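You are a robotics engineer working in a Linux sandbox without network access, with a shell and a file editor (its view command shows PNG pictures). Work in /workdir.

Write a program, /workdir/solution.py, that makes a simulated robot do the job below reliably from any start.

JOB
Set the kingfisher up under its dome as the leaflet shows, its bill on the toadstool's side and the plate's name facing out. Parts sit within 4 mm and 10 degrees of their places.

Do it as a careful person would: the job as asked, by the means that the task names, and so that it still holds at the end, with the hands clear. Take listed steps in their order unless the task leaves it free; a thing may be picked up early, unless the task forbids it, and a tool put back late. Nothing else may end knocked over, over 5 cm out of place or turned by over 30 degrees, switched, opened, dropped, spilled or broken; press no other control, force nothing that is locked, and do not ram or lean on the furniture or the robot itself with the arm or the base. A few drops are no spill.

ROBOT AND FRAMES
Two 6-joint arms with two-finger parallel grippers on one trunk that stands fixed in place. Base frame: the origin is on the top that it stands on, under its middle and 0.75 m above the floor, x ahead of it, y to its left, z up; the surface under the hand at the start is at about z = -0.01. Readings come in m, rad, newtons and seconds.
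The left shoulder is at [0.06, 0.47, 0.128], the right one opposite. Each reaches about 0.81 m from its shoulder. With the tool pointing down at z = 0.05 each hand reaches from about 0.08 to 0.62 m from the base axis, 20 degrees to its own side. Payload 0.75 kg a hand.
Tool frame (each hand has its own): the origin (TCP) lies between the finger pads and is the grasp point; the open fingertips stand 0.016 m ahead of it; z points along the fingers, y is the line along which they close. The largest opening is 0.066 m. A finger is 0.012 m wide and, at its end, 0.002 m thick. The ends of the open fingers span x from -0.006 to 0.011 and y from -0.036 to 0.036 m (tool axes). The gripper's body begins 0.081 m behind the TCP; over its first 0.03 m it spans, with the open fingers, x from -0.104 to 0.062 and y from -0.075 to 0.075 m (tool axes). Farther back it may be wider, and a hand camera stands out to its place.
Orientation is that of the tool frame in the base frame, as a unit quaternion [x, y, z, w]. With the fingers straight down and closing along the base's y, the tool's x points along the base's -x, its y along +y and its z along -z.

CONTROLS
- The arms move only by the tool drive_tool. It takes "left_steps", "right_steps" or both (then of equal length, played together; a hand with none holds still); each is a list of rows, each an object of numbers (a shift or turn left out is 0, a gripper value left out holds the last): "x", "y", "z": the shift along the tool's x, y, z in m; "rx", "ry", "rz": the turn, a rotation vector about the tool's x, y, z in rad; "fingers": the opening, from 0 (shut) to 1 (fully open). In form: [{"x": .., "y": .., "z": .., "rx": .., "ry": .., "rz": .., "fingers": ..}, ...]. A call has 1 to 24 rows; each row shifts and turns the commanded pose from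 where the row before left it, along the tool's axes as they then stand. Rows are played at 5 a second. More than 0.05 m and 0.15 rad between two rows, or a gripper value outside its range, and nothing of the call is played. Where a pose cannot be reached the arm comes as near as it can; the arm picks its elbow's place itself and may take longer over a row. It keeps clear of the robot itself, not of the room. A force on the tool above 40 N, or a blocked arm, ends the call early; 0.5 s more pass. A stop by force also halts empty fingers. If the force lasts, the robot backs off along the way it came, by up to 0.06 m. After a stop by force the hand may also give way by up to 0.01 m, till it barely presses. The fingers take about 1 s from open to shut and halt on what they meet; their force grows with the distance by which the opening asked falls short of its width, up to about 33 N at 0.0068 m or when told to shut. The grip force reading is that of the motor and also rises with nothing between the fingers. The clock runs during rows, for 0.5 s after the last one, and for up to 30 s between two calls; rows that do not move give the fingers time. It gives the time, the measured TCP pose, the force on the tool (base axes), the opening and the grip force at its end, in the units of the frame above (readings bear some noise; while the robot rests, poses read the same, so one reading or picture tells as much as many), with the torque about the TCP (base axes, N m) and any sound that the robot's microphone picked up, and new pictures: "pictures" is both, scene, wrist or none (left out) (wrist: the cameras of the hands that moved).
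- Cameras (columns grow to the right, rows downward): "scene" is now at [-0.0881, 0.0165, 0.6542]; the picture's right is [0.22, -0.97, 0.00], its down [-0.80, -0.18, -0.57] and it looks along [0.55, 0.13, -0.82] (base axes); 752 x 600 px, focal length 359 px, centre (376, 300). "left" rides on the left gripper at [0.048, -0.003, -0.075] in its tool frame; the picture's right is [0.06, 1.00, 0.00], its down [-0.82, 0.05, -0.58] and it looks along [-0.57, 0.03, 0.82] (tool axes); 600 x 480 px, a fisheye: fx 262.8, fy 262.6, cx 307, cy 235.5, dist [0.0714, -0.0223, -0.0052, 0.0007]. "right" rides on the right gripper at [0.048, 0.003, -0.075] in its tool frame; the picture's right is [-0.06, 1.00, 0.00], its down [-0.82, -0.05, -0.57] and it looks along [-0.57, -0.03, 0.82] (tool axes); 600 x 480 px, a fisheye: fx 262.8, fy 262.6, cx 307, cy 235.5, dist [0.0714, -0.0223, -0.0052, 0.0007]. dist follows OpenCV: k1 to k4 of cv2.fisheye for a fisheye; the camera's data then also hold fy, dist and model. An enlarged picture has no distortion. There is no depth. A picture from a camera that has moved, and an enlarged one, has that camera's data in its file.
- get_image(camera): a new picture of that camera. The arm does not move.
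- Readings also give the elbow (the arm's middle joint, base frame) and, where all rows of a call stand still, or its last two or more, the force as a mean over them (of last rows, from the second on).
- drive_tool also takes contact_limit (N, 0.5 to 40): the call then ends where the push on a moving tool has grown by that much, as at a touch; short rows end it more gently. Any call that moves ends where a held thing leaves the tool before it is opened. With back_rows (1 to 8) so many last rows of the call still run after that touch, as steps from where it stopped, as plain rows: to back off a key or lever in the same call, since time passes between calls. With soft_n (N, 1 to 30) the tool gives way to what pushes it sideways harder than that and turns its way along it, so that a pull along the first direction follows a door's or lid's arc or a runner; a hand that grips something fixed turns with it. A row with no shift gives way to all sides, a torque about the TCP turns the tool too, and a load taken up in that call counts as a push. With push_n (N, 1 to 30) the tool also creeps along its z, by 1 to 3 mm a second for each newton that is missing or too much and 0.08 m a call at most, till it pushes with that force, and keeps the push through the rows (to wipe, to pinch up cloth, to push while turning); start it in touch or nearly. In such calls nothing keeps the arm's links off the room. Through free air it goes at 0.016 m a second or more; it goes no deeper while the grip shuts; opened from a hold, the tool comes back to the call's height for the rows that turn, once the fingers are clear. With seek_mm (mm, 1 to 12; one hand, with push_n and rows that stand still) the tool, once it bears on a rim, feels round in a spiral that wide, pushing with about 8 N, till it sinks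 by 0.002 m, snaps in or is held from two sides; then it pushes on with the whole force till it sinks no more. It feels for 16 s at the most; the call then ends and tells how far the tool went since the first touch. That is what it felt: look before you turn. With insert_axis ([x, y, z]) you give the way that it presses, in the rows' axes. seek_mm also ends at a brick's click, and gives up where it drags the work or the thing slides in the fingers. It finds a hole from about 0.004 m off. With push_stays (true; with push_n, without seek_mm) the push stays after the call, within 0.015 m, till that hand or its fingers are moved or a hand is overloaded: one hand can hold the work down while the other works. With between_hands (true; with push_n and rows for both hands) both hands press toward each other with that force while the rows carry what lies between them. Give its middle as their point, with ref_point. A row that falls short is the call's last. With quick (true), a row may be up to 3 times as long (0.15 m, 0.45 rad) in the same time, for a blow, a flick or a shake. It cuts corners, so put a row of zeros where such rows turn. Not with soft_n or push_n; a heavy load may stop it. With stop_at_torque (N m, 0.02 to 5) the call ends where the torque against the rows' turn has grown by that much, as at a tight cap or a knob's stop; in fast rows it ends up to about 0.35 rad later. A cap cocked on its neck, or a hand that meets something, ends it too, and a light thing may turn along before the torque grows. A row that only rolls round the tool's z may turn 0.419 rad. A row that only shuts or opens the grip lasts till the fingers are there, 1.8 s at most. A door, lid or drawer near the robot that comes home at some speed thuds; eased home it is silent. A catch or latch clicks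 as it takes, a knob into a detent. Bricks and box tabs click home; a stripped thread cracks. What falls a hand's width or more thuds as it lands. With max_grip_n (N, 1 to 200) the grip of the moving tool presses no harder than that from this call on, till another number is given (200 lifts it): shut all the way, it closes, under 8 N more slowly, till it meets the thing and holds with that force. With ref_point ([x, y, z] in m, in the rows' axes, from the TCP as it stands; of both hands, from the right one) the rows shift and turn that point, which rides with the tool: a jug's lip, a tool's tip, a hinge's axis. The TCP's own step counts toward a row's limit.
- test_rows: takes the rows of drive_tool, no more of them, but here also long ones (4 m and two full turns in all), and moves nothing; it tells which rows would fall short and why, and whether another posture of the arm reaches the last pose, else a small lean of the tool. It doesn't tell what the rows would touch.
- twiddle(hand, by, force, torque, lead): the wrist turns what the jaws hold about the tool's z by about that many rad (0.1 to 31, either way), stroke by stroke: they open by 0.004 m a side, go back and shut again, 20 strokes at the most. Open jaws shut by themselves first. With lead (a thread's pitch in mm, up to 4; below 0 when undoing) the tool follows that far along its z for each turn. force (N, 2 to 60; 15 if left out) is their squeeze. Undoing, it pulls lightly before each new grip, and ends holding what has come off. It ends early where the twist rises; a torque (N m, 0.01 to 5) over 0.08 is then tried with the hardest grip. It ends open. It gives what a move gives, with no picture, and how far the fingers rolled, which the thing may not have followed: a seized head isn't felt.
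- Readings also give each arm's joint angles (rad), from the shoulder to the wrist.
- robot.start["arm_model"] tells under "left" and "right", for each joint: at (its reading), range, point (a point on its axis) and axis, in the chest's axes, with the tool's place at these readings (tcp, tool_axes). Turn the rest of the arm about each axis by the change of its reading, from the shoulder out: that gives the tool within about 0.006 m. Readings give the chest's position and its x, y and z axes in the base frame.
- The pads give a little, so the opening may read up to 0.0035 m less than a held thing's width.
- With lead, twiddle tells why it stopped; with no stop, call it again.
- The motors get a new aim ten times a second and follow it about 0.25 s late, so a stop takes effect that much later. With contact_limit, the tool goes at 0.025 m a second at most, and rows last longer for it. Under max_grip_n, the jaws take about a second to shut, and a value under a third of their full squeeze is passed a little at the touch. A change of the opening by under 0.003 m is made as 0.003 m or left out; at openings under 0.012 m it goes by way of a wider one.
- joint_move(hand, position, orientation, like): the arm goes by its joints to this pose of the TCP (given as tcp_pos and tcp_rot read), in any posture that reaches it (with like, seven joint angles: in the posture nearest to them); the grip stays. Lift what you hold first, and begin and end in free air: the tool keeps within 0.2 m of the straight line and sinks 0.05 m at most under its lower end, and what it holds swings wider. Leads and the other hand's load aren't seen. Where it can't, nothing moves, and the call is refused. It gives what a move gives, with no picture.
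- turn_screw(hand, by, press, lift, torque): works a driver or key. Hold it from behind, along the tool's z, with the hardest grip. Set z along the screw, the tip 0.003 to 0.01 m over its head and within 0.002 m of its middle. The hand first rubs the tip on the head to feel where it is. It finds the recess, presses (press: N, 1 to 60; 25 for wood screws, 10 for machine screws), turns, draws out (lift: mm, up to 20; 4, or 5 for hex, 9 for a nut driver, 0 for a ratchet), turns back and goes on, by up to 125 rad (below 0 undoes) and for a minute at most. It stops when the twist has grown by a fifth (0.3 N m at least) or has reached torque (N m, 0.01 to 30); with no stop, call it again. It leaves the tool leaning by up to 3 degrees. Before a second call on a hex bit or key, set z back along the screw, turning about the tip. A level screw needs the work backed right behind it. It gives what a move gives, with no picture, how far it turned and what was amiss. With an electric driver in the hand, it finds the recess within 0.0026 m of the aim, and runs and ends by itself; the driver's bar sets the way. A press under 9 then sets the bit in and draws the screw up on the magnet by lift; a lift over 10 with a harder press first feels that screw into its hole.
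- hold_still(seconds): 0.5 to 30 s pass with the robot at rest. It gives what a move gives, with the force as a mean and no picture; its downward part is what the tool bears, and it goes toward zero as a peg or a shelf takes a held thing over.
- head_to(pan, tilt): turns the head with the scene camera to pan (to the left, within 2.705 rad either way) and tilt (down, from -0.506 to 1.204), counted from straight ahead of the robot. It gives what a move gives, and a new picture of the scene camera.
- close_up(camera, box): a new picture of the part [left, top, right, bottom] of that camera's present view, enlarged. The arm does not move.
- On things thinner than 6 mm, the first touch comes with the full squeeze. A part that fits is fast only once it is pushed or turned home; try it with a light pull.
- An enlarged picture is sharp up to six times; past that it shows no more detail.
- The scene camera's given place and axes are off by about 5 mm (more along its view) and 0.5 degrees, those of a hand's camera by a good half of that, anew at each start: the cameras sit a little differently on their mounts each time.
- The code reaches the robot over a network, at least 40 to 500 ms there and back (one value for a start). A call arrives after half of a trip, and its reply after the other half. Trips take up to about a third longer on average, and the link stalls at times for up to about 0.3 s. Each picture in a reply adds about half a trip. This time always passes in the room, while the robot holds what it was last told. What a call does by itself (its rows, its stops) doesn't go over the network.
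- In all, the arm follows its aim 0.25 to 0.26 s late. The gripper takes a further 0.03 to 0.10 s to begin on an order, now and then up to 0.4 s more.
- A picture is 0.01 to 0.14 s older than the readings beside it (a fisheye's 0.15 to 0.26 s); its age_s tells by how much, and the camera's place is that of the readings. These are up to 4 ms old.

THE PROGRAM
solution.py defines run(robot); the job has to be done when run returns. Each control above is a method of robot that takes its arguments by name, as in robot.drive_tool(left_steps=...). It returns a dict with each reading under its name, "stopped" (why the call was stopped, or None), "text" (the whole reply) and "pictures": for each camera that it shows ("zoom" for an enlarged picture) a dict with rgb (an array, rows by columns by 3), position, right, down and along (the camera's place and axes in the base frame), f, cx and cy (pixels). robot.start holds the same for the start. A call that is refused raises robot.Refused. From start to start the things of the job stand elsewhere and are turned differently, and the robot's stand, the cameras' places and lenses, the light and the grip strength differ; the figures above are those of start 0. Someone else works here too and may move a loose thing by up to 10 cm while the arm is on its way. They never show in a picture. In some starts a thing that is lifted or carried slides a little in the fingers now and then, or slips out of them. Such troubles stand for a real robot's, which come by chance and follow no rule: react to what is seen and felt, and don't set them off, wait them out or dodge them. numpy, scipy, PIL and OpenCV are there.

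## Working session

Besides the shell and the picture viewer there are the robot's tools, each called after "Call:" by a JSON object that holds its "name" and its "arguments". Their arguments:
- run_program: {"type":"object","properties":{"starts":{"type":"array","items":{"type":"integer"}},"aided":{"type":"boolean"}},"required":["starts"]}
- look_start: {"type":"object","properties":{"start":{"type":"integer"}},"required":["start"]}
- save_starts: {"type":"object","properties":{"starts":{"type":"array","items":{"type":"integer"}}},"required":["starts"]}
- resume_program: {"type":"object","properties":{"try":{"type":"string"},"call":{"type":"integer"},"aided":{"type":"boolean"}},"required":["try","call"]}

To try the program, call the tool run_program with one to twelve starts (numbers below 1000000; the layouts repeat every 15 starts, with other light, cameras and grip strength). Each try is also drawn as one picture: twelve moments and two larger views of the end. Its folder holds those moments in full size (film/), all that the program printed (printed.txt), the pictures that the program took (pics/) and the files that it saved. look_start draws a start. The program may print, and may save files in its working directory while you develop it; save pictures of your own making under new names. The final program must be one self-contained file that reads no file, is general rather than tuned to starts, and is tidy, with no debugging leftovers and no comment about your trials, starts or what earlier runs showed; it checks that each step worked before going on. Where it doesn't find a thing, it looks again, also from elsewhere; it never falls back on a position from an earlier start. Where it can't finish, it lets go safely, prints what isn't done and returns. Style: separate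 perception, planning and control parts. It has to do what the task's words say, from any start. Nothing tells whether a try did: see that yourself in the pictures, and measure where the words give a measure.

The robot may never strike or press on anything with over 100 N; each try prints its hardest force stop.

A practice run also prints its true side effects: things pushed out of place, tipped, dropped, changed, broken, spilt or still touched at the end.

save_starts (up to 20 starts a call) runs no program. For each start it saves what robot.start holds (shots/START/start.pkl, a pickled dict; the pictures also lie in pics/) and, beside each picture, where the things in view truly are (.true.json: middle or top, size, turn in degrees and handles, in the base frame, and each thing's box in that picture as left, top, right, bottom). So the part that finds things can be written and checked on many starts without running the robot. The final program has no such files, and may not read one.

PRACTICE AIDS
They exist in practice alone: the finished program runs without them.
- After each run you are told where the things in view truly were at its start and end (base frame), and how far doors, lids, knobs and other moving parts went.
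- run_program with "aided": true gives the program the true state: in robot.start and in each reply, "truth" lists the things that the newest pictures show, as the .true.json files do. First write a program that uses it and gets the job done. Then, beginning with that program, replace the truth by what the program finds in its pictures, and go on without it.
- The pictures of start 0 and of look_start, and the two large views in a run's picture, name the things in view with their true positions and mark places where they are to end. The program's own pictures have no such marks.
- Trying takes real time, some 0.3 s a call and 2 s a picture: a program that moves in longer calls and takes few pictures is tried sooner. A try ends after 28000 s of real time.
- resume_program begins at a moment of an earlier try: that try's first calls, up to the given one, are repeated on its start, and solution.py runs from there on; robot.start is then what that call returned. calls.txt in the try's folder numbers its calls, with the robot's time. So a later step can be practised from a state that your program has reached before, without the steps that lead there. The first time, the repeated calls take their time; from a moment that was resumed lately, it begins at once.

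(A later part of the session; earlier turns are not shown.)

```bash
cd /workdir && wc -l src/* && cat src/70_job.py
```

```text
   107 src/10_geom.py
   152 src/20_shapes.py
   149 src/25_models.py
   281 src/30_track.py
   194 src/35_search.py
    74 src/37_fallen.py
   116 src/40_eyes.py
   275 src/45_bench.py
    64 src/50_chain.py
   296 src/55_plan.py
   119 src/60_arm.py
   315 src/70_job.py
  2142 total
# ----------------------------------------------------------------------------
# Control: doing the steps
# ----------------------------------------------------------------------------

HEAD_TURNS = ((0.3, 0.1), (-0.3, 0.1), (0, -0.15), (0, 0))


class Fitter:
    """Takes each part from where it stands and sets it in its place."""

    def __init__(self, robot):
        self.bench = Bench(robot)
        self.planner = Planner(self.bench)
        self.arms = {hand: Arm(robot, hand) for hand in self.bench.hands}
        self.mishaps = (Failure, robot.Refused)
        self.hand, self.grip = self.bench.hands[0], None
        self.slidable = list(self.bench.blocks)

    @property
    def arm(self):
        return self.arms[self.hand]

    @property
    def load(self):
        return next((part for part in [self.bench.dome] + self.bench.parts if part.held), None)

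    def begin(self):
        """Lift both hands over whatever stands on the table, park them, and look round."""
        self.bench.find_walls()
        for hand in reversed(self.bench.hands):
            self.hand = hand
            self._travel(raised(hand.pose, max(ABOVE_ALL - hand.pose[2, 3], 0)))
            self.stand_back()
            self._calibrate()
        self._survey()

    def mount(self, step):
        """Do one step; after a mishap, look at everything afresh and go on from there."""
        troubles = []
        while len(troubles) < 10 and not any(troubles.count(trouble) > 4 for trouble in troubles):
            try:
                if troubles:
                    self._regroup(step)
                if not step.is_done():
                    if not step.part.held:
                        self._pick(step)
                    self._place(step)
                log("RESULT", step.part.name, step.is_done(), d6(inverse(step.host.pose @ step.seat) @ step.part.pose))  # DEV
                if step.is_done():
                    return
                raise Failure(f"the {step.part.name} is not in its place")
            except self.mishaps as mishap:
                log("FAILURE", mishap)  # DEV
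                troubles.append(str(mishap))
        raise Failure(troubles[-1])

    def put_back(self, step):
        """Give up a held part: into the hole that it came from, or else onto the table."""
        part = step.part
        if part.stock is not None:
            with contextlib.suppress(*self.mishaps):
                self._place(replace(step, host=part.stock, seat=part.homes[part.stock]))
        if part.held:
            self._lay_down(step)

    def stand_back(self):
        """Draw the hand out of the work and take it out of the scene camera's view."""
        rest = self.planner.parking_pose(self.hand)
        if self.load is self.bench.dome:
            rest = nudged(self.hand.pose, rest[:3, 3] - self.hand.pose[:3, 3], -UP * self.hand.joints[0])
        elif self.load is None and self.hand.pose[2, 3] < 0.24:
            with contextlib.suppress(Failure):
                self.arm.move(backed(self.hand.pose, 30 * MM), free=False)
        self._travel(rest)
        self.arm.jump(self.arm.command)

    def _regroup(self, step):
        if step.part.held:
            self.arm.grip(self.grip.force)
            if not self._holds():
                step.part.ride_on(None)
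        self.stand_back()
        if self.load is None:
            self.hand.local = IDENTITY
        self._survey(step.part)

    def _survey(self, doubted=None):
        """Survey the table; where that fails, turn the head and look again."""
        for turn in HEAD_TURNS:
            with contextlib.suppress(Failure):
                return self.bench.survey(doubted)
            log("NOTE survey failed")  # DEV
            self.bench.scene.turn(*turn)
        return self.bench.survey(doubted)

    def _calibrate(self):
        """Let the hand's camera find the fingers, before another background if need be."""
        for tilt in (-30, 0, -15):
            if self.hand.calibrate():
                return
            self.arm.jump(self.planner.parking_pose(self.hand, tilt))

    def _travel(self, goal, opening=None):
        route = self.planner.route(self.hand, goal, max(self.hand.opening, opening or 0), self.load)
        if route is None:
            raise Failure("there is no clear way")
        self.arm.follow(route, 0.03 if self.load is None else 0.02)
        if opening is not None:
            self.arm.open(opening)

    def _holds(self):
        return self.hand.opening > 0.5 * self.grip.width * MM

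    def _check_hold(self, step):
        if not self._holds():
            raise Failure(f"the {step.part.name} has slipped from the fingers")

    def _choose_grip(self, step, spare, worst=np.inf):
        """The best hand, grip and hold that the robot's care for its own body allows, if there is one."""
        for cost, hand, grip, hold in self.planner.grips(step)[:30]:
            pose = step.part.pose @ hold
            poses = [raised(pose, 0.16), backed(pose, HOVER), backed(pose, HOVER / 2), pose, raised(pose, 0.03),
                     raised(pose, 0.08)]
            if (cost < worst and self.arms[hand].can_pass(poses, spare)
                    and self.planner.route(hand, poses[1], FULL_OPENING, None)):
                log("grip", step.part.name.replace(" ", "_"), hand.name, spare / MM, cost, hand.posture_for(pose) / DEG, "tilt", np.arctan2(-hold[2, 0], -hold[2, 2]) / DEG)  # DEV
                return hand, grip, hold
        return None

    def _make_room(self, part):
        """Slide the block of a part that stands too close to the arm's own foot."""
        step = self.planner.making_room(part, self.hand)
        choice = self._choose_grip(step, 12 * MM)
        if choice is not None:
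            self._take(step, *choice)
            self.slidable.remove(step.part)
            self.arm.move(step.seat @ inverse(step.part.pose) @ self.hand.pose, 3 * MM, free=False)
            step.part.pose = step.seat
            self.arm.open(FULL_OPENING)
            self.stand_back()
            self._survey()

    def _take(self, step, hand, grip, hold):
        """Bring the fingers round a part and shut them; on a fallen one, they are eased down the last bit."""
        part, self.grip = step.part, grip
        opening = grip.opening(grip.play if part.fallen else 20)
        if hand is not self.hand:
            self.stand_back()
            self.hand = hand
        self.planner.tried.append(part.pose @ hold)
        if part.fallen:
            self._approach(part, lambda: raised(levelled(part.pose @ hold), 4 * MM), opening)
            self.arm.move(raised(levelled(part.pose @ hold), -1 * MM), 2 * MM, free=False)
        else:
            self._approach(part, lambda: part.pose @ hold, opening)
        self.arm.grip(grip.force)
        log("shut", hand.opening / MM, hand.force.round())  # DEV
        if abs(hand.opening / MM - grip.width) > max(4, grip.play / 3) or not self._holds():
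            self.arm.open(opening)
            raise Failure(f"the fingers missed the {part.name}")

    def _approach(self, part, goal, opening):
        """Lead the hand to a goal that is worked out anew after each look at the part."""
        hand, host = self.hand, part.rides_on or part
        self._travel(backed(goal(), HOVER), opening)
        self.bench.look(hand, part, host, search=True)
        self.arm.move(backed(goal(), HOVER - 10 * MM), 15 * MM)
        self.arm.move(backed(goal(), 28 * MM))
        self.bench.look(hand, part, host)
        self.arm.settle(backed(goal(), 22 * MM), PAD, 1.5 * MM)
        for _ in range(3):
            self.arm.settle(goal(), PAD, 0.8 * MM)
            self.bench.look(hand, part, host)
            miss = length(apply(hand.pose, PAD) - apply(goal(), PAD))
            if miss < 1.5 * MM:
                break
        if miss > 4 * MM:
            raise Failure(f"the fingers do not get round the {part.name}")

    def _pick(self, step):
        part, host = step.part, step.part.rides_on or step.part
        self.arm.open(step.grips[0].opening(20))
        choice = self._choose_grip(step, 12 * MM, worst=0.5)
        if choice is None and host in self.slidable:
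            self._make_room(part)
            self.arm.open(step.grips[0].opening(20))
        choice = choice or self._choose_grip(step, 12 * MM) or self._choose_grip(step, 0)
        if choice is None:
            raise Failure(f"there is no way to take the {part.name}")
        self._take(step, *choice)
        self._draw_out(step, host)

    def _draw_out(self, step, host):
        """Lift the gripped part till it is seen to be clear of its hole, and step clear of its neighbours."""
        part, hand, clear = step.part, self.hand, step.part.pose[2, 3] + step.peg + 6 * MM
        part.ride_on(hand)
        for _ in range(4):
            self.arm.move(raised(hand.pose, clear - part.pose[2, 3]), 3 * MM, free=False)
            self._check_hold(step)
            if host is not part:
                self.bench.look(hand, part, host)
            if clear - part.pose[2, 3] < 3.5 * MM:
                break
        aside = self.planner.sidestep(hand, part)
        if aside is not None:
            self.arm.move(aside)

    def _lay_down(self, step):
        pose = self.planner.resting_pose(self.hand, step)
        log("NOTE lay down", d6(pose @ step.part.local))  # DEV
        self._travel(raised(pose, 0.04))
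        self.arm.settle(raised(pose, 0.02), PAD, 2 * MM)
        with contextlib.suppress(*self.mishaps):
            self.arm.move(pose, 3 * MM, free=False)
        step.part.ride_on(None)
        self.arm.open(self.grip.opening(20))

    def _place(self, step):
        """Set the held part into a hole; one that goes into none as it is held is laid down for a new grip."""
        choice = self.planner.choose_seat(self.hand, step, self.grip)
        if choice is None:
            self._lay_down(step)
        else:
            self._insert(choice)

    def _insert(self, step):
        part, hand = step.part, self.hand
        part.homes[step.host] = step.seat
        self._travel(self._aim(step, step.peg + 25 * MM, 0))
        self._watch(step, search=True)
        for _ in range(6):
            self._line_up(step)
            if self._lower(step):
                break
            self.arm.move(raised(hand.pose, 8 * MM), 3 * MM, free=False)
            self._watch(step, both=True)
        else:
            raise Failure(f"the {part.name} does not go in")
        part.ride_on(step.host)
        part.strayed = False
        self.arm.open(self.grip.opening(self.grip.play))
        self.arm.move(backed(hand.pose, 45 * MM))
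        self.bench.look(hand, part, step.host)

    def _watch(self, step, search=False, both=False):
        self._check_hold(step)
        self.bench.look(self.hand, step.part, step.host, search, both)

    def _tip_over(self, step):
        """Where the part's tip is, from where it would be with the part at home."""
        tip = UP * step.part.shape.corners[:, 2].min()
        return apply(inverse(step.host.pose @ step.seat) @ step.part.pose, tip) - tip

    def _aim(self, step, height, slack):
        """The hand's pose with the part at a height over its seat; a lean within `slack` is left alone."""
        part, goal = step.part, step.host.pose @ step.seat @ pose_of(UP * height)
        if length(difference(goal, part.pose)[3:]) > slack:
            return goal @ inverse(part.local)
        tip = UP * part.shape.corners[:, 2].min()
        return nudged(self.hand.pose, apply(goal, tip) - apply(part.pose, tip))

    def _line_up(self, step):
        """Come down by stages till the part's tip hovers just over the middle of its hole."""
        for _ in range(9):
            clear = self._tip_over(step)[2] - step.peg
            clear = 2.5 * MM if clear < 16 * MM else max(10 * MM, clear - 60 * MM)
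            close = clear < 10 * MM
            tip = apply(step.part.local, UP * step.part.shape.corners[:, 2].min())
            self.arm.settle(self._aim(step, step.peg + clear, 2 * DEG * close), tip,
                            0.65 * MM if close else 1.5 * MM)
            self._watch(step, both=close)
            miss = self._tip_over(step)
            log("  line", clear / MM, miss / MM)  # DEV
            if close and length(miss[:2]) < 0.9 * MM:
                return

    def _lower(self, step):
        """Ease the part down, toward each side in turn where it sticks on the hole's bevel; tell whether it is in."""
        miss, sides = self._tip_over(step), list(ring(1.8 * MM, 0, 4))
        way = -UP * (miss[2] - step.peg + 4.5 * MM)
        while miss[2] > 1 * MM:
            self.arm.move(nudged(self.hand.pose, (step.host.pose @ step.seat)[:3, :3] @ way), 2 * MM, free=False)
            self._watch(step)
            before, miss = miss[2], self._tip_over(step)
            log("  lower", miss / MM, "side" if way[2] == -2.5 * MM else "", way / MM)  # DEV
            if miss[2] > step.peg - 1 * MM or length(miss[:2]) > 4.5 * MM:
                return False
            if miss[2] < before - 0.8 * MM:
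                on_bevel = miss[2] > step.peg - 3.5 * MM
                way = -np.r_[miss[:2], 3.5 * MM] if on_bevel else -UP * min(miss[2] + 1 * MM, 8 * MM)
            elif miss[2] < 0.5 * step.peg or not sides:
                return miss[2] < 0.5 * step.peg
            else:
                way = sides.pop(np.argmin(np.dot(sides, miss))) - np.r_[miss[:2], 2.5 * MM]
        return True


def run(robot):
    fitter = Fitter(robot)
    steps = leaflet_steps(fitter.bench)
    try:
        fitter.begin()
        for step in steps:
            fitter.mount(step)
    except fitter.mishaps as mishap:
        print("Stopped:", mishap)
    try:
        for step in steps:
            if step.part.held:
                fitter.put_back(step)
        fitter.stand_back()
    except fitter.mishaps as mishap:
        print("The hand could not be drawn clear:", mishap)
    missing = [step.part.name for step in steps if not step.is_done()]
    print("Not mounted: " + ", ".join(missing) if missing else "The kingfisher stands under its dome.")
```

```bash
cd /workdir && ls runs | tail -20; ls runs/032_start11 runs/032_start11/snap | head -50; cat runs/032_start11/log.txt | cut -c1-220 | head -40; cat runs/032_start11/printed.txt | tail -20
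```

```text
029_start53
029_start54
030_start0
030_start1
030_start3
030_start5
030_start7
030_start9
031_start1
031_start3
031_start5
031_start9
032_start1
032_start11
032_start13
032_start3
032_start5
032_start9
m0_mock
m1_mock
runs/032_start11:
calls.txt
film
film.png
log.txt
pics
printed.txt
snap
solution.py

runs/032_start11/snap:
0005_fingers.jpg
0005_fingers.pkl
~[1 0s] route 15.00 0.46
~[2 3s] route 15.10 0.46
[5 6s] fingers [np.float64(0.37), np.float64(0.09)] [ 47.1   2.1 -76.2]
  File "solution.py", line 2187, in run
    F = Fitter(robot); B = F.bench; S = leaflet_steps(B); F.begin()
                                                          ~~~~~~~^^
  File "solution.py", line 1861, in begin
    self._calibrate()
    ~~~~~~~~~~~~~~~^^
  File "solution.py", line 1928, in _calibrate
    self.arm.jump(self.planner.parking_pose(self.hand, tilt))
    ~~~~~~~~~~~~~^^^^^^^^^^^^^^^^^^^^^^^^^^^^^^^^^^^^^^^^^^^^
  File "solution.py", line 1738, in jump
    reply = self.robot.joint_move(hand=self.hand.name, position=pose[:3, 3].tolist(), like=self.hand.angles,
                                  orientation=Rotation.from_matrix(pose[:3, :3]).as_quat().tolist())
  File "solution.py", line 2168, in f
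    r = getattr(s._r, name)(**k)
           ~~~~~~~~~~~~^^
Refused: it found no way there; nothing moved
```

```bash
cd /workdir && cat src/40_eyes.py src/60_arm.py src/50_chain.py; cut -c1-250 runs/032_start11/calls.txt; ls runs/032_start11/pics
```

```text
# ----------------------------------------------------------------------------
# Perception: the cameras, and where the hand truly is
# ----------------------------------------------------------------------------

FULL_OPENING = 66 * MM
PAD = np.array([2.5, 0, 9]) * MM
FINGERTIP = np.array([(-2.4, 0, 16), (7.6, 0, 16)]) * MM


def camera_pose(picture):
    axes = np.c_[picture["right"], picture["down"], picture["along"]]
    return pose_of(picture["position"], Rotation.from_matrix(axes).as_rotvec())


class Camera(Body):
    """One of the robot's cameras. Its colours are balanced on the table's green."""

    def __init__(self, robot, name, rides_on=None):
        self.robot, self.lens = robot, robot.start["pictures"][name]
        super().__init__(name, None, camera_pose(self.lens))
        self.ride_on(rides_on)
        self.size = np.array(self.lens["rgb"].shape[1::-1])
        rgb = cv2.blur(np.asarray(self.lens["rgb"], np.float32), (5, 5)).reshape(-1, 3)
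        tone = tones(rgb)
        green = (tone[:, 0] > 3.9) & (abs(tone[:, 1] + 0.08) < 0.1) & (abs(tone[:, 2] + 0.32) < 0.13)
        self.gains = TABLE_RGB / np.median(rgb[green], axis=0) if green.sum() > 2000 else 1.0

    def pixels(self, points):
        """Where points lie in the camera's whole picture."""
        lens, local = self.lens, apply(inverse(self.pose), points)
        angle = np.minimum(np.arctan2(length(local[:, :2]), local[:, 2]), 1.0)
        if lens.get("model") == "fisheye":
            radius = angle * np.polyval([*lens["dist"][::-1], 1], angle ** 2)
        else:
            radius = np.tan(angle)
        return unit(local[:, :2]) * lens["f"] * radius[:, None] + (lens["cx"], lens["cy"])

    def view_of(self, points, border=8):
        """A new, enlarged picture of the region round the points."""
        pixels = self.pixels(points)
        low = np.clip(pixels.min(0) - border, 0, self.size - 40)
        high = np.clip(pixels.max(0) + border, low + 40, self.size)
        reply = self.robot.close_up(camera=self.name, box=[int(v) for v in (*low, *high)])
        return View(reply["pictures"]["zoom"], self, self.gains)

    def whole_view(self):
        """A new picture, whose view stays true when the camera has moved on."""
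        picture = self.robot.get_image(camera=self.name)["pictures"][self.name]
        return View(picture, Body(self.name, None, self.pose), self.gains)

    def turn(self, pan, tilt):
        """Turn the head by these angles from the way it looked at first."""
        pan, tilt = np.add(self.robot.start["head pan, tilt"], (pan, tilt)).tolist()
        self.pose = camera_pose(self.robot.head_to(pan=pan, tilt=min(tilt, 1.2))["pictures"][self.name])


class Hand(Body):
    """A gripper and its arm. Its pose is the true one: the motors' reading, corrected by sight."""

    def __init__(self, robot, side):
        self.reading = Body("reading", None)
        super().__init__(side, hand_shape(), np.eye(4), self.reading)
        self.kinematics = Kinematics(robot.start["arm_model"][side], robot.start["chest position"])
        self.fingers = [Body("finger", finger_shape(sign), np.eye(4), self) for sign in (1, -1)]
        self.links = [Body("upper arm", link_shape(25, (0, 330)), np.eye(4)),
                      Body("forearm", link_shape(32, (-30, 325)), np.eye(4))]
        self.angles, self.joints, self.opening = [], np.zeros(6), 0.0
        self.leeway = 20 * MM
        self.note(robot.start)
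        self.camera = Camera(robot, side, self)

    def note(self, readings):
        self.angles = list(readings[self.name + "_joint angles"])
        self.joints = self.kinematics.joints_read(self.angles, readings[self.name + "_tcp_pos"])
        self.reading.pose, self.pose = self.kinematics.tool(self.joints), self.pose_at(self.joints)
        self.opening = readings[self.name + "_opening"]
        for finger, sign in zip(self.fingers, (1, -1)):
            finger.local = pose_of((0, sign * self.opening / 2, 0))
        for link, pose in zip(self.links, self.kinematics.links(self.joints)):
            link.pose = pose

    def bodies(self):
        return [self] + self.fingers + self.links

    def posture_for(self, pose):
        """The joint readings at which the hand truly has this pose."""
        return self.kinematics.joints(carried(pose, self.pose, self.reading.pose))

    def pose_at(self, posture):
        return carried(self.kinematics.tool(posture), self.reading.pose, self.pose)

    def is_far_from(self, expected):
        """Whether sight corrects the pose so much that a thing was rather moved; each doubt widens the leeway."""
        far = length((self.pose - expected)[:3, 3]) > self.leeway
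        self.leeway += 5 * MM * far
        return far

    def line_to(self, pose, stride):
        """Postures along the straight way to a true pose."""
        start, way = self.pose, difference(pose, self.pose)
        shares = np.linspace(0, 1, int(extent(way) / stride) + 3)[1:]
        return [self.posture_for(nudged(start, way[:3] * share, way[3:] * share)) for share in shares]

    def calibrate(self):
        """Find how the camera sits on its mount from where it sees the fingers; tell whether it saw them."""
        mount = self.camera.local
        view = self.camera.view_of(apply(self.pose, np.array([(0, -45, 25), (0, 45, 25), (0, 0, -30)]) * MM))
        traces = fit([view], self.fingers, [], [Belief(self.camera, 3, 0.2)], (40, 20, 10, 5, 3))
        seen = min(support(traces, finger) for finger in self.fingers) > 0.45
        if not seen:
            self.camera.local = mount
        log("fingers", [round(support(traces, f), 2) for f in self.fingers], self.camera.local[:3, 3] / MM)  # DEV
        snap("fingers", [view], traces)  # DEV
        return seen


# ----------------------------------------------------------------------------
# Control: moving a soft arm exactly
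# ----------------------------------------------------------------------------

def rows_between(poses):
    """The rows of drive_tool that lead from each pose to the next."""
    return [dict(zip(("x", "y", "z", "rx", "ry", "rz"), difference(inverse(before) @ after, IDENTITY).tolist()))
            for before, after in zip(poses, poses[1:])]


class Arm:
    """Drives one hand. Each joint's command leads it by what its friction and load take."""

    def __init__(self, robot, hand):
        self.robot, self.hand, self.kinematics = robot, hand, hand.kinematics
        self.command = hand.reading.pose
        self.trim = np.zeros((2, 6))

    def can_pass(self, poses, spare):
        """Whether the robot lets the hand through these true poses, with room to spare toward its pedestal."""
        foot = self.kinematics.shoulder * (1, 1, 0.3)
        postures = [self.hand.posture_for(nudged(pose, spare * unit(foot - backed(pose, 0.08)[:3, 3])))
                    for pose in poses]
        path = [*np.linspace(self.hand.joints, postures[0], 10)[1:], *postures[1:]]
        rows = rows_between([self.command] + [self.kinematics.tool(posture) for posture in path])
        return "short" not in self.robot.test_rows(**{self.hand.name + "_steps": rows})["text"]

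    def jump(self, pose):
        """Go to a pose in free air by the joints, after which the command is known exactly."""
        reply = self.robot.joint_move(hand=self.hand.name, position=pose[:3, 3].tolist(), like=self.hand.angles,
                                      orientation=Rotation.from_matrix(pose[:3, :3]).as_quat().tolist())
        self.command = pose
        self._note(reply)

    def follow(self, postures, stride):
        """Go through postures, joint by joint."""
        path = [self.hand.joints]
        for posture in postures:
            path += self.kinematics.between(path[-1], posture, stride)
        self.trim -= 0.5 * self.trim.mean(0)
        self._play([posture + self._friction(posture)[0] + self.trim.mean(0) for posture in path[1:]], rests=2)

    def move(self, pose, stride=6 * MM, free=True):
        """Go straight to a true pose of the hand."""
        self._lead_through(self.hand.line_to(pose, stride), free)

    def settle(self, pose, point, within):
        """Move, then correct with the big joints till a point of the tool frame is there, or something blocks it."""
        trim, misses = self.trim, []
        self.move(pose)
        for _ in range(6):
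            miss = apply(pose, point) - apply(self.hand.pose, point)
            log("    settle", miss / MM, difference(self.hand.pose, pose)[3:] / DEG, level=2)  # DEV
            if length(miss * (1, 1, 0.5)) < within:
                break
            if len(misses) > 1 and length(miss) > 1.8 * MM and length(miss - misses[-2]) < 0.6 * MM:
                self.trim = trim
                break
            misses.append(miss)
            slopes = self.kinematics.slopes(self.hand.joints, apply(self.hand.local, point))
            change = np.r_[np.linalg.lstsq(slopes[:, :3], miss, rcond=0.05)[0], 0, 0, 0]
            self._lead_through([self.hand.joints + change], True)

    def open(self, opening):
        self._play([], opening, rests=4)

    def grip(self, force):
        self._play([], 0.0, rests=7, max_grip_n=force)

    def _friction(self, joints):
        """The middle and the half width (rad) of the band in which a command moves no joint."""
        reach = (self.kinematics.upper * np.sin(joints[1])
                 + self.kinematics.fore * np.sin(joints[1] + joints[2]))
        return (np.array([0, 5 - 66 * reach, -10, 0, 0, 0]) / 1000,
                np.array([2.4, 6 + 33 * reach, 7, 2, 3.5, 2]) / 1000)

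    def _lead_through(self, postures, free):
        """Command each joint that has to move just past its band; in free air, learn from where it stops."""
        if min(map(self.kinematics.ease, postures)) < -0.03:
            raise Failure("the place is out of reach")
        at, way, commands = self.hand.joints, np.zeros(6), []
        lead = self.kinematics.joints(self.command) - at - self._friction(at)[0]
        lead += np.clip(self.trim.mean(0) - lead, -0.0015, 0.0015)
        for posture in postures:
            middle, half = self._friction(posture)
            moves = abs(posture - at) > 0.001
            way = np.where(moves, np.sign(posture - at), way)
            lead = np.where(moves, way * half + np.where(way > 0, *self.trim), lead)
            at = np.where(moves, posture, at)
            commands.append(at + middle + lead)
        self._play(commands)
        log("    move", (at - self.hand.joints) * 1000, way, self.trim.ravel() * 1000, level=2)  # DEV
        if free:
            gains = abs(way) * (0.55 + 0.1 * np.outer((1, -1), way))
            self.trim = np.clip(self.trim + gains * (at - self.hand.joints), -0.03, 0.03)

    def _play(self, commands, opening=None, rests=1, **options):
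        """Send commanded postures as rows, then let the arm come to rest."""
        path = [self.kinematics.joints(self.command)]
        for posture in commands:
            path += self.kinematics.between(path[-1], posture, 0.04)
        poses = [self.command] + [self.kinematics.tool(posture) for posture in path[1:]]
        poses += poses[-1:] * rests
        rows = rows_between(poses)
        if opening is not None:
            rows[0]["fingers"] = float(min(opening / FULL_OPENING, 1))
        for first in range(0, len(rows), 24):
            reply = self.robot.drive_tool(**{self.hand.name + "_steps": rows[first:first + 24]}, **options)
            self.command = poses[min(first + 24, len(rows))]
            self._note(reply)

    def _note(self, reply):
        self.hand.note(reply)
        self.hand.force = np.array(reply[self.hand.name + "_contact_force"])  # DEV
        if reply["stopped"] or "out of reach" in reply["text"]:
            self.command = self.hand.reading.pose
            raise Failure("the arm was stopped: " + (reply["stopped"] or "out of reach"))


# ----------------------------------------------------------------------------
# Planning: the arm's kinematics
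# ----------------------------------------------------------------------------

class Kinematics:
    """A six-joint arm: waist, shoulder (from upright), elbow, roll, pitch and spin."""

    def __init__(self, model, chest):
        points = np.array(model["point"]) + chest
        self.shoulder = points[1]
        upper, fore = points[3] - points[1], points[5] - points[3]
        self.upper, self.fore = length(upper), length(fore)
        self.hand = length(np.array(model["tcp"]) + chest - points[5])
        crank = model["at"][3] - np.arccos(unit(upper) @ unit(fore))
        mirror = np.sign(model["axis"][0][2])
        self.signs = np.array([mirror, 1, 1, mirror, 1, mirror])
        self.zero = np.array([0, crank, -crank, 0, 0, 0])
        self.limits = np.delete(model["range"], 2, 0) + self.zero[:, None]

    def links(self, joints):
        """The poses of the upper arm, the forearm and the tool, each with z along the link."""
        upper = upright(self.shoulder, joints[0]) @ pose_of(turn=(0, joints[1], 0))
        fore = upper @ pose_of(UP * self.upper, (0, joints[2], 0))
        wrist = fore @ pose_of(UP * self.fore, Rotation.from_euler("ZYZ", joints[3:]).as_rotvec())
        return upper, fore, wrist @ pose_of(UP * self.hand)

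    def tool(self, joints):
        return self.links(joints)[2]

    def slopes(self, joints, point):
        """How a point of the tool frame moves with each joint."""
        moved = np.array([apply(self.tool(joints + 1e-4 * axis), point) for axis in np.eye(6)])
        return (moved - apply(self.tool(joints), point)).T / 1e-4

    def joints_read(self, angles, position):
        """The posture from the motors' rounded angles, refined by the finer reading of the TCP."""
        joints = np.delete(angles, 2) * self.signs + self.zero
        miss = position - self.tool(joints)[:3, 3]
        return joints + np.linalg.lstsq(self.slopes(joints, (0, 0, 0)), miss, rcond=0.05)[0]

    def joints(self, tool):
        """The elbow-up, wrist-down posture for a pose; out of reach the arm is stretched toward it."""
        x, y, z = tool[:3, 3] - self.hand * tool[:3, 2] - self.shoulder
        cosine = (x * x + y * y + z * z - self.upper ** 2 - self.fore ** 2) / (2 * self.upper * self.fore)
        elbow = np.arccos(np.clip(cosine, -1, 1))
        shoulder = np.arctan2(np.hypot(x, y), z) - np.arctan2(self.fore * np.sin(elbow),
                                                              self.upper + self.fore * np.cos(elbow))
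        waist = np.arctan2(y, x)
        wrist = Rotation.from_euler("ZY", [waist, shoulder + elbow]).as_matrix().T @ tool[:3, :3]
        return np.array([waist, shoulder, elbow, np.arctan2(wrist[1, 2], wrist[0, 2]),
                         np.arccos(np.clip(wrist[2, 2], -1, 1)), np.arctan2(wrist[2, 1], -wrist[2, 0])])

    def ease(self, joints):
        """How far (rad) a posture is from the joints' ends, a stretched arm and a straight wrist."""
        return min((joints - self.limits[:, 0]).min(), (self.limits[:, 1] - joints).min(),
                   (joints[2] - 0.3) / 2, (joints[4] - 0.1) / 2)

    def between(self, start, end, stride):
        """Postures after `start` up to `end`, about a stride of the tool apart."""
        tools = [self.tool(joints) for joints in np.linspace(start, end, 7)]
        longest = max(extent(difference(after, before)) for before, after in zip(tools, tools[1:]))
        return list(np.linspace(start, end, int(6 * longest / stride) + 2)[1:])


1 0.3 s get_image
2 2.9 s drive_tool
3 5.0 s drive_tool
4 5.8 s joint_move
5 5.9 s close_up
000_left.json
000_left.png
000_right.json
000_right.png
000_scene.json
000_scene.png
001_scene.json
001_scene.png
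006_zoom.json
006_zoom.png
```

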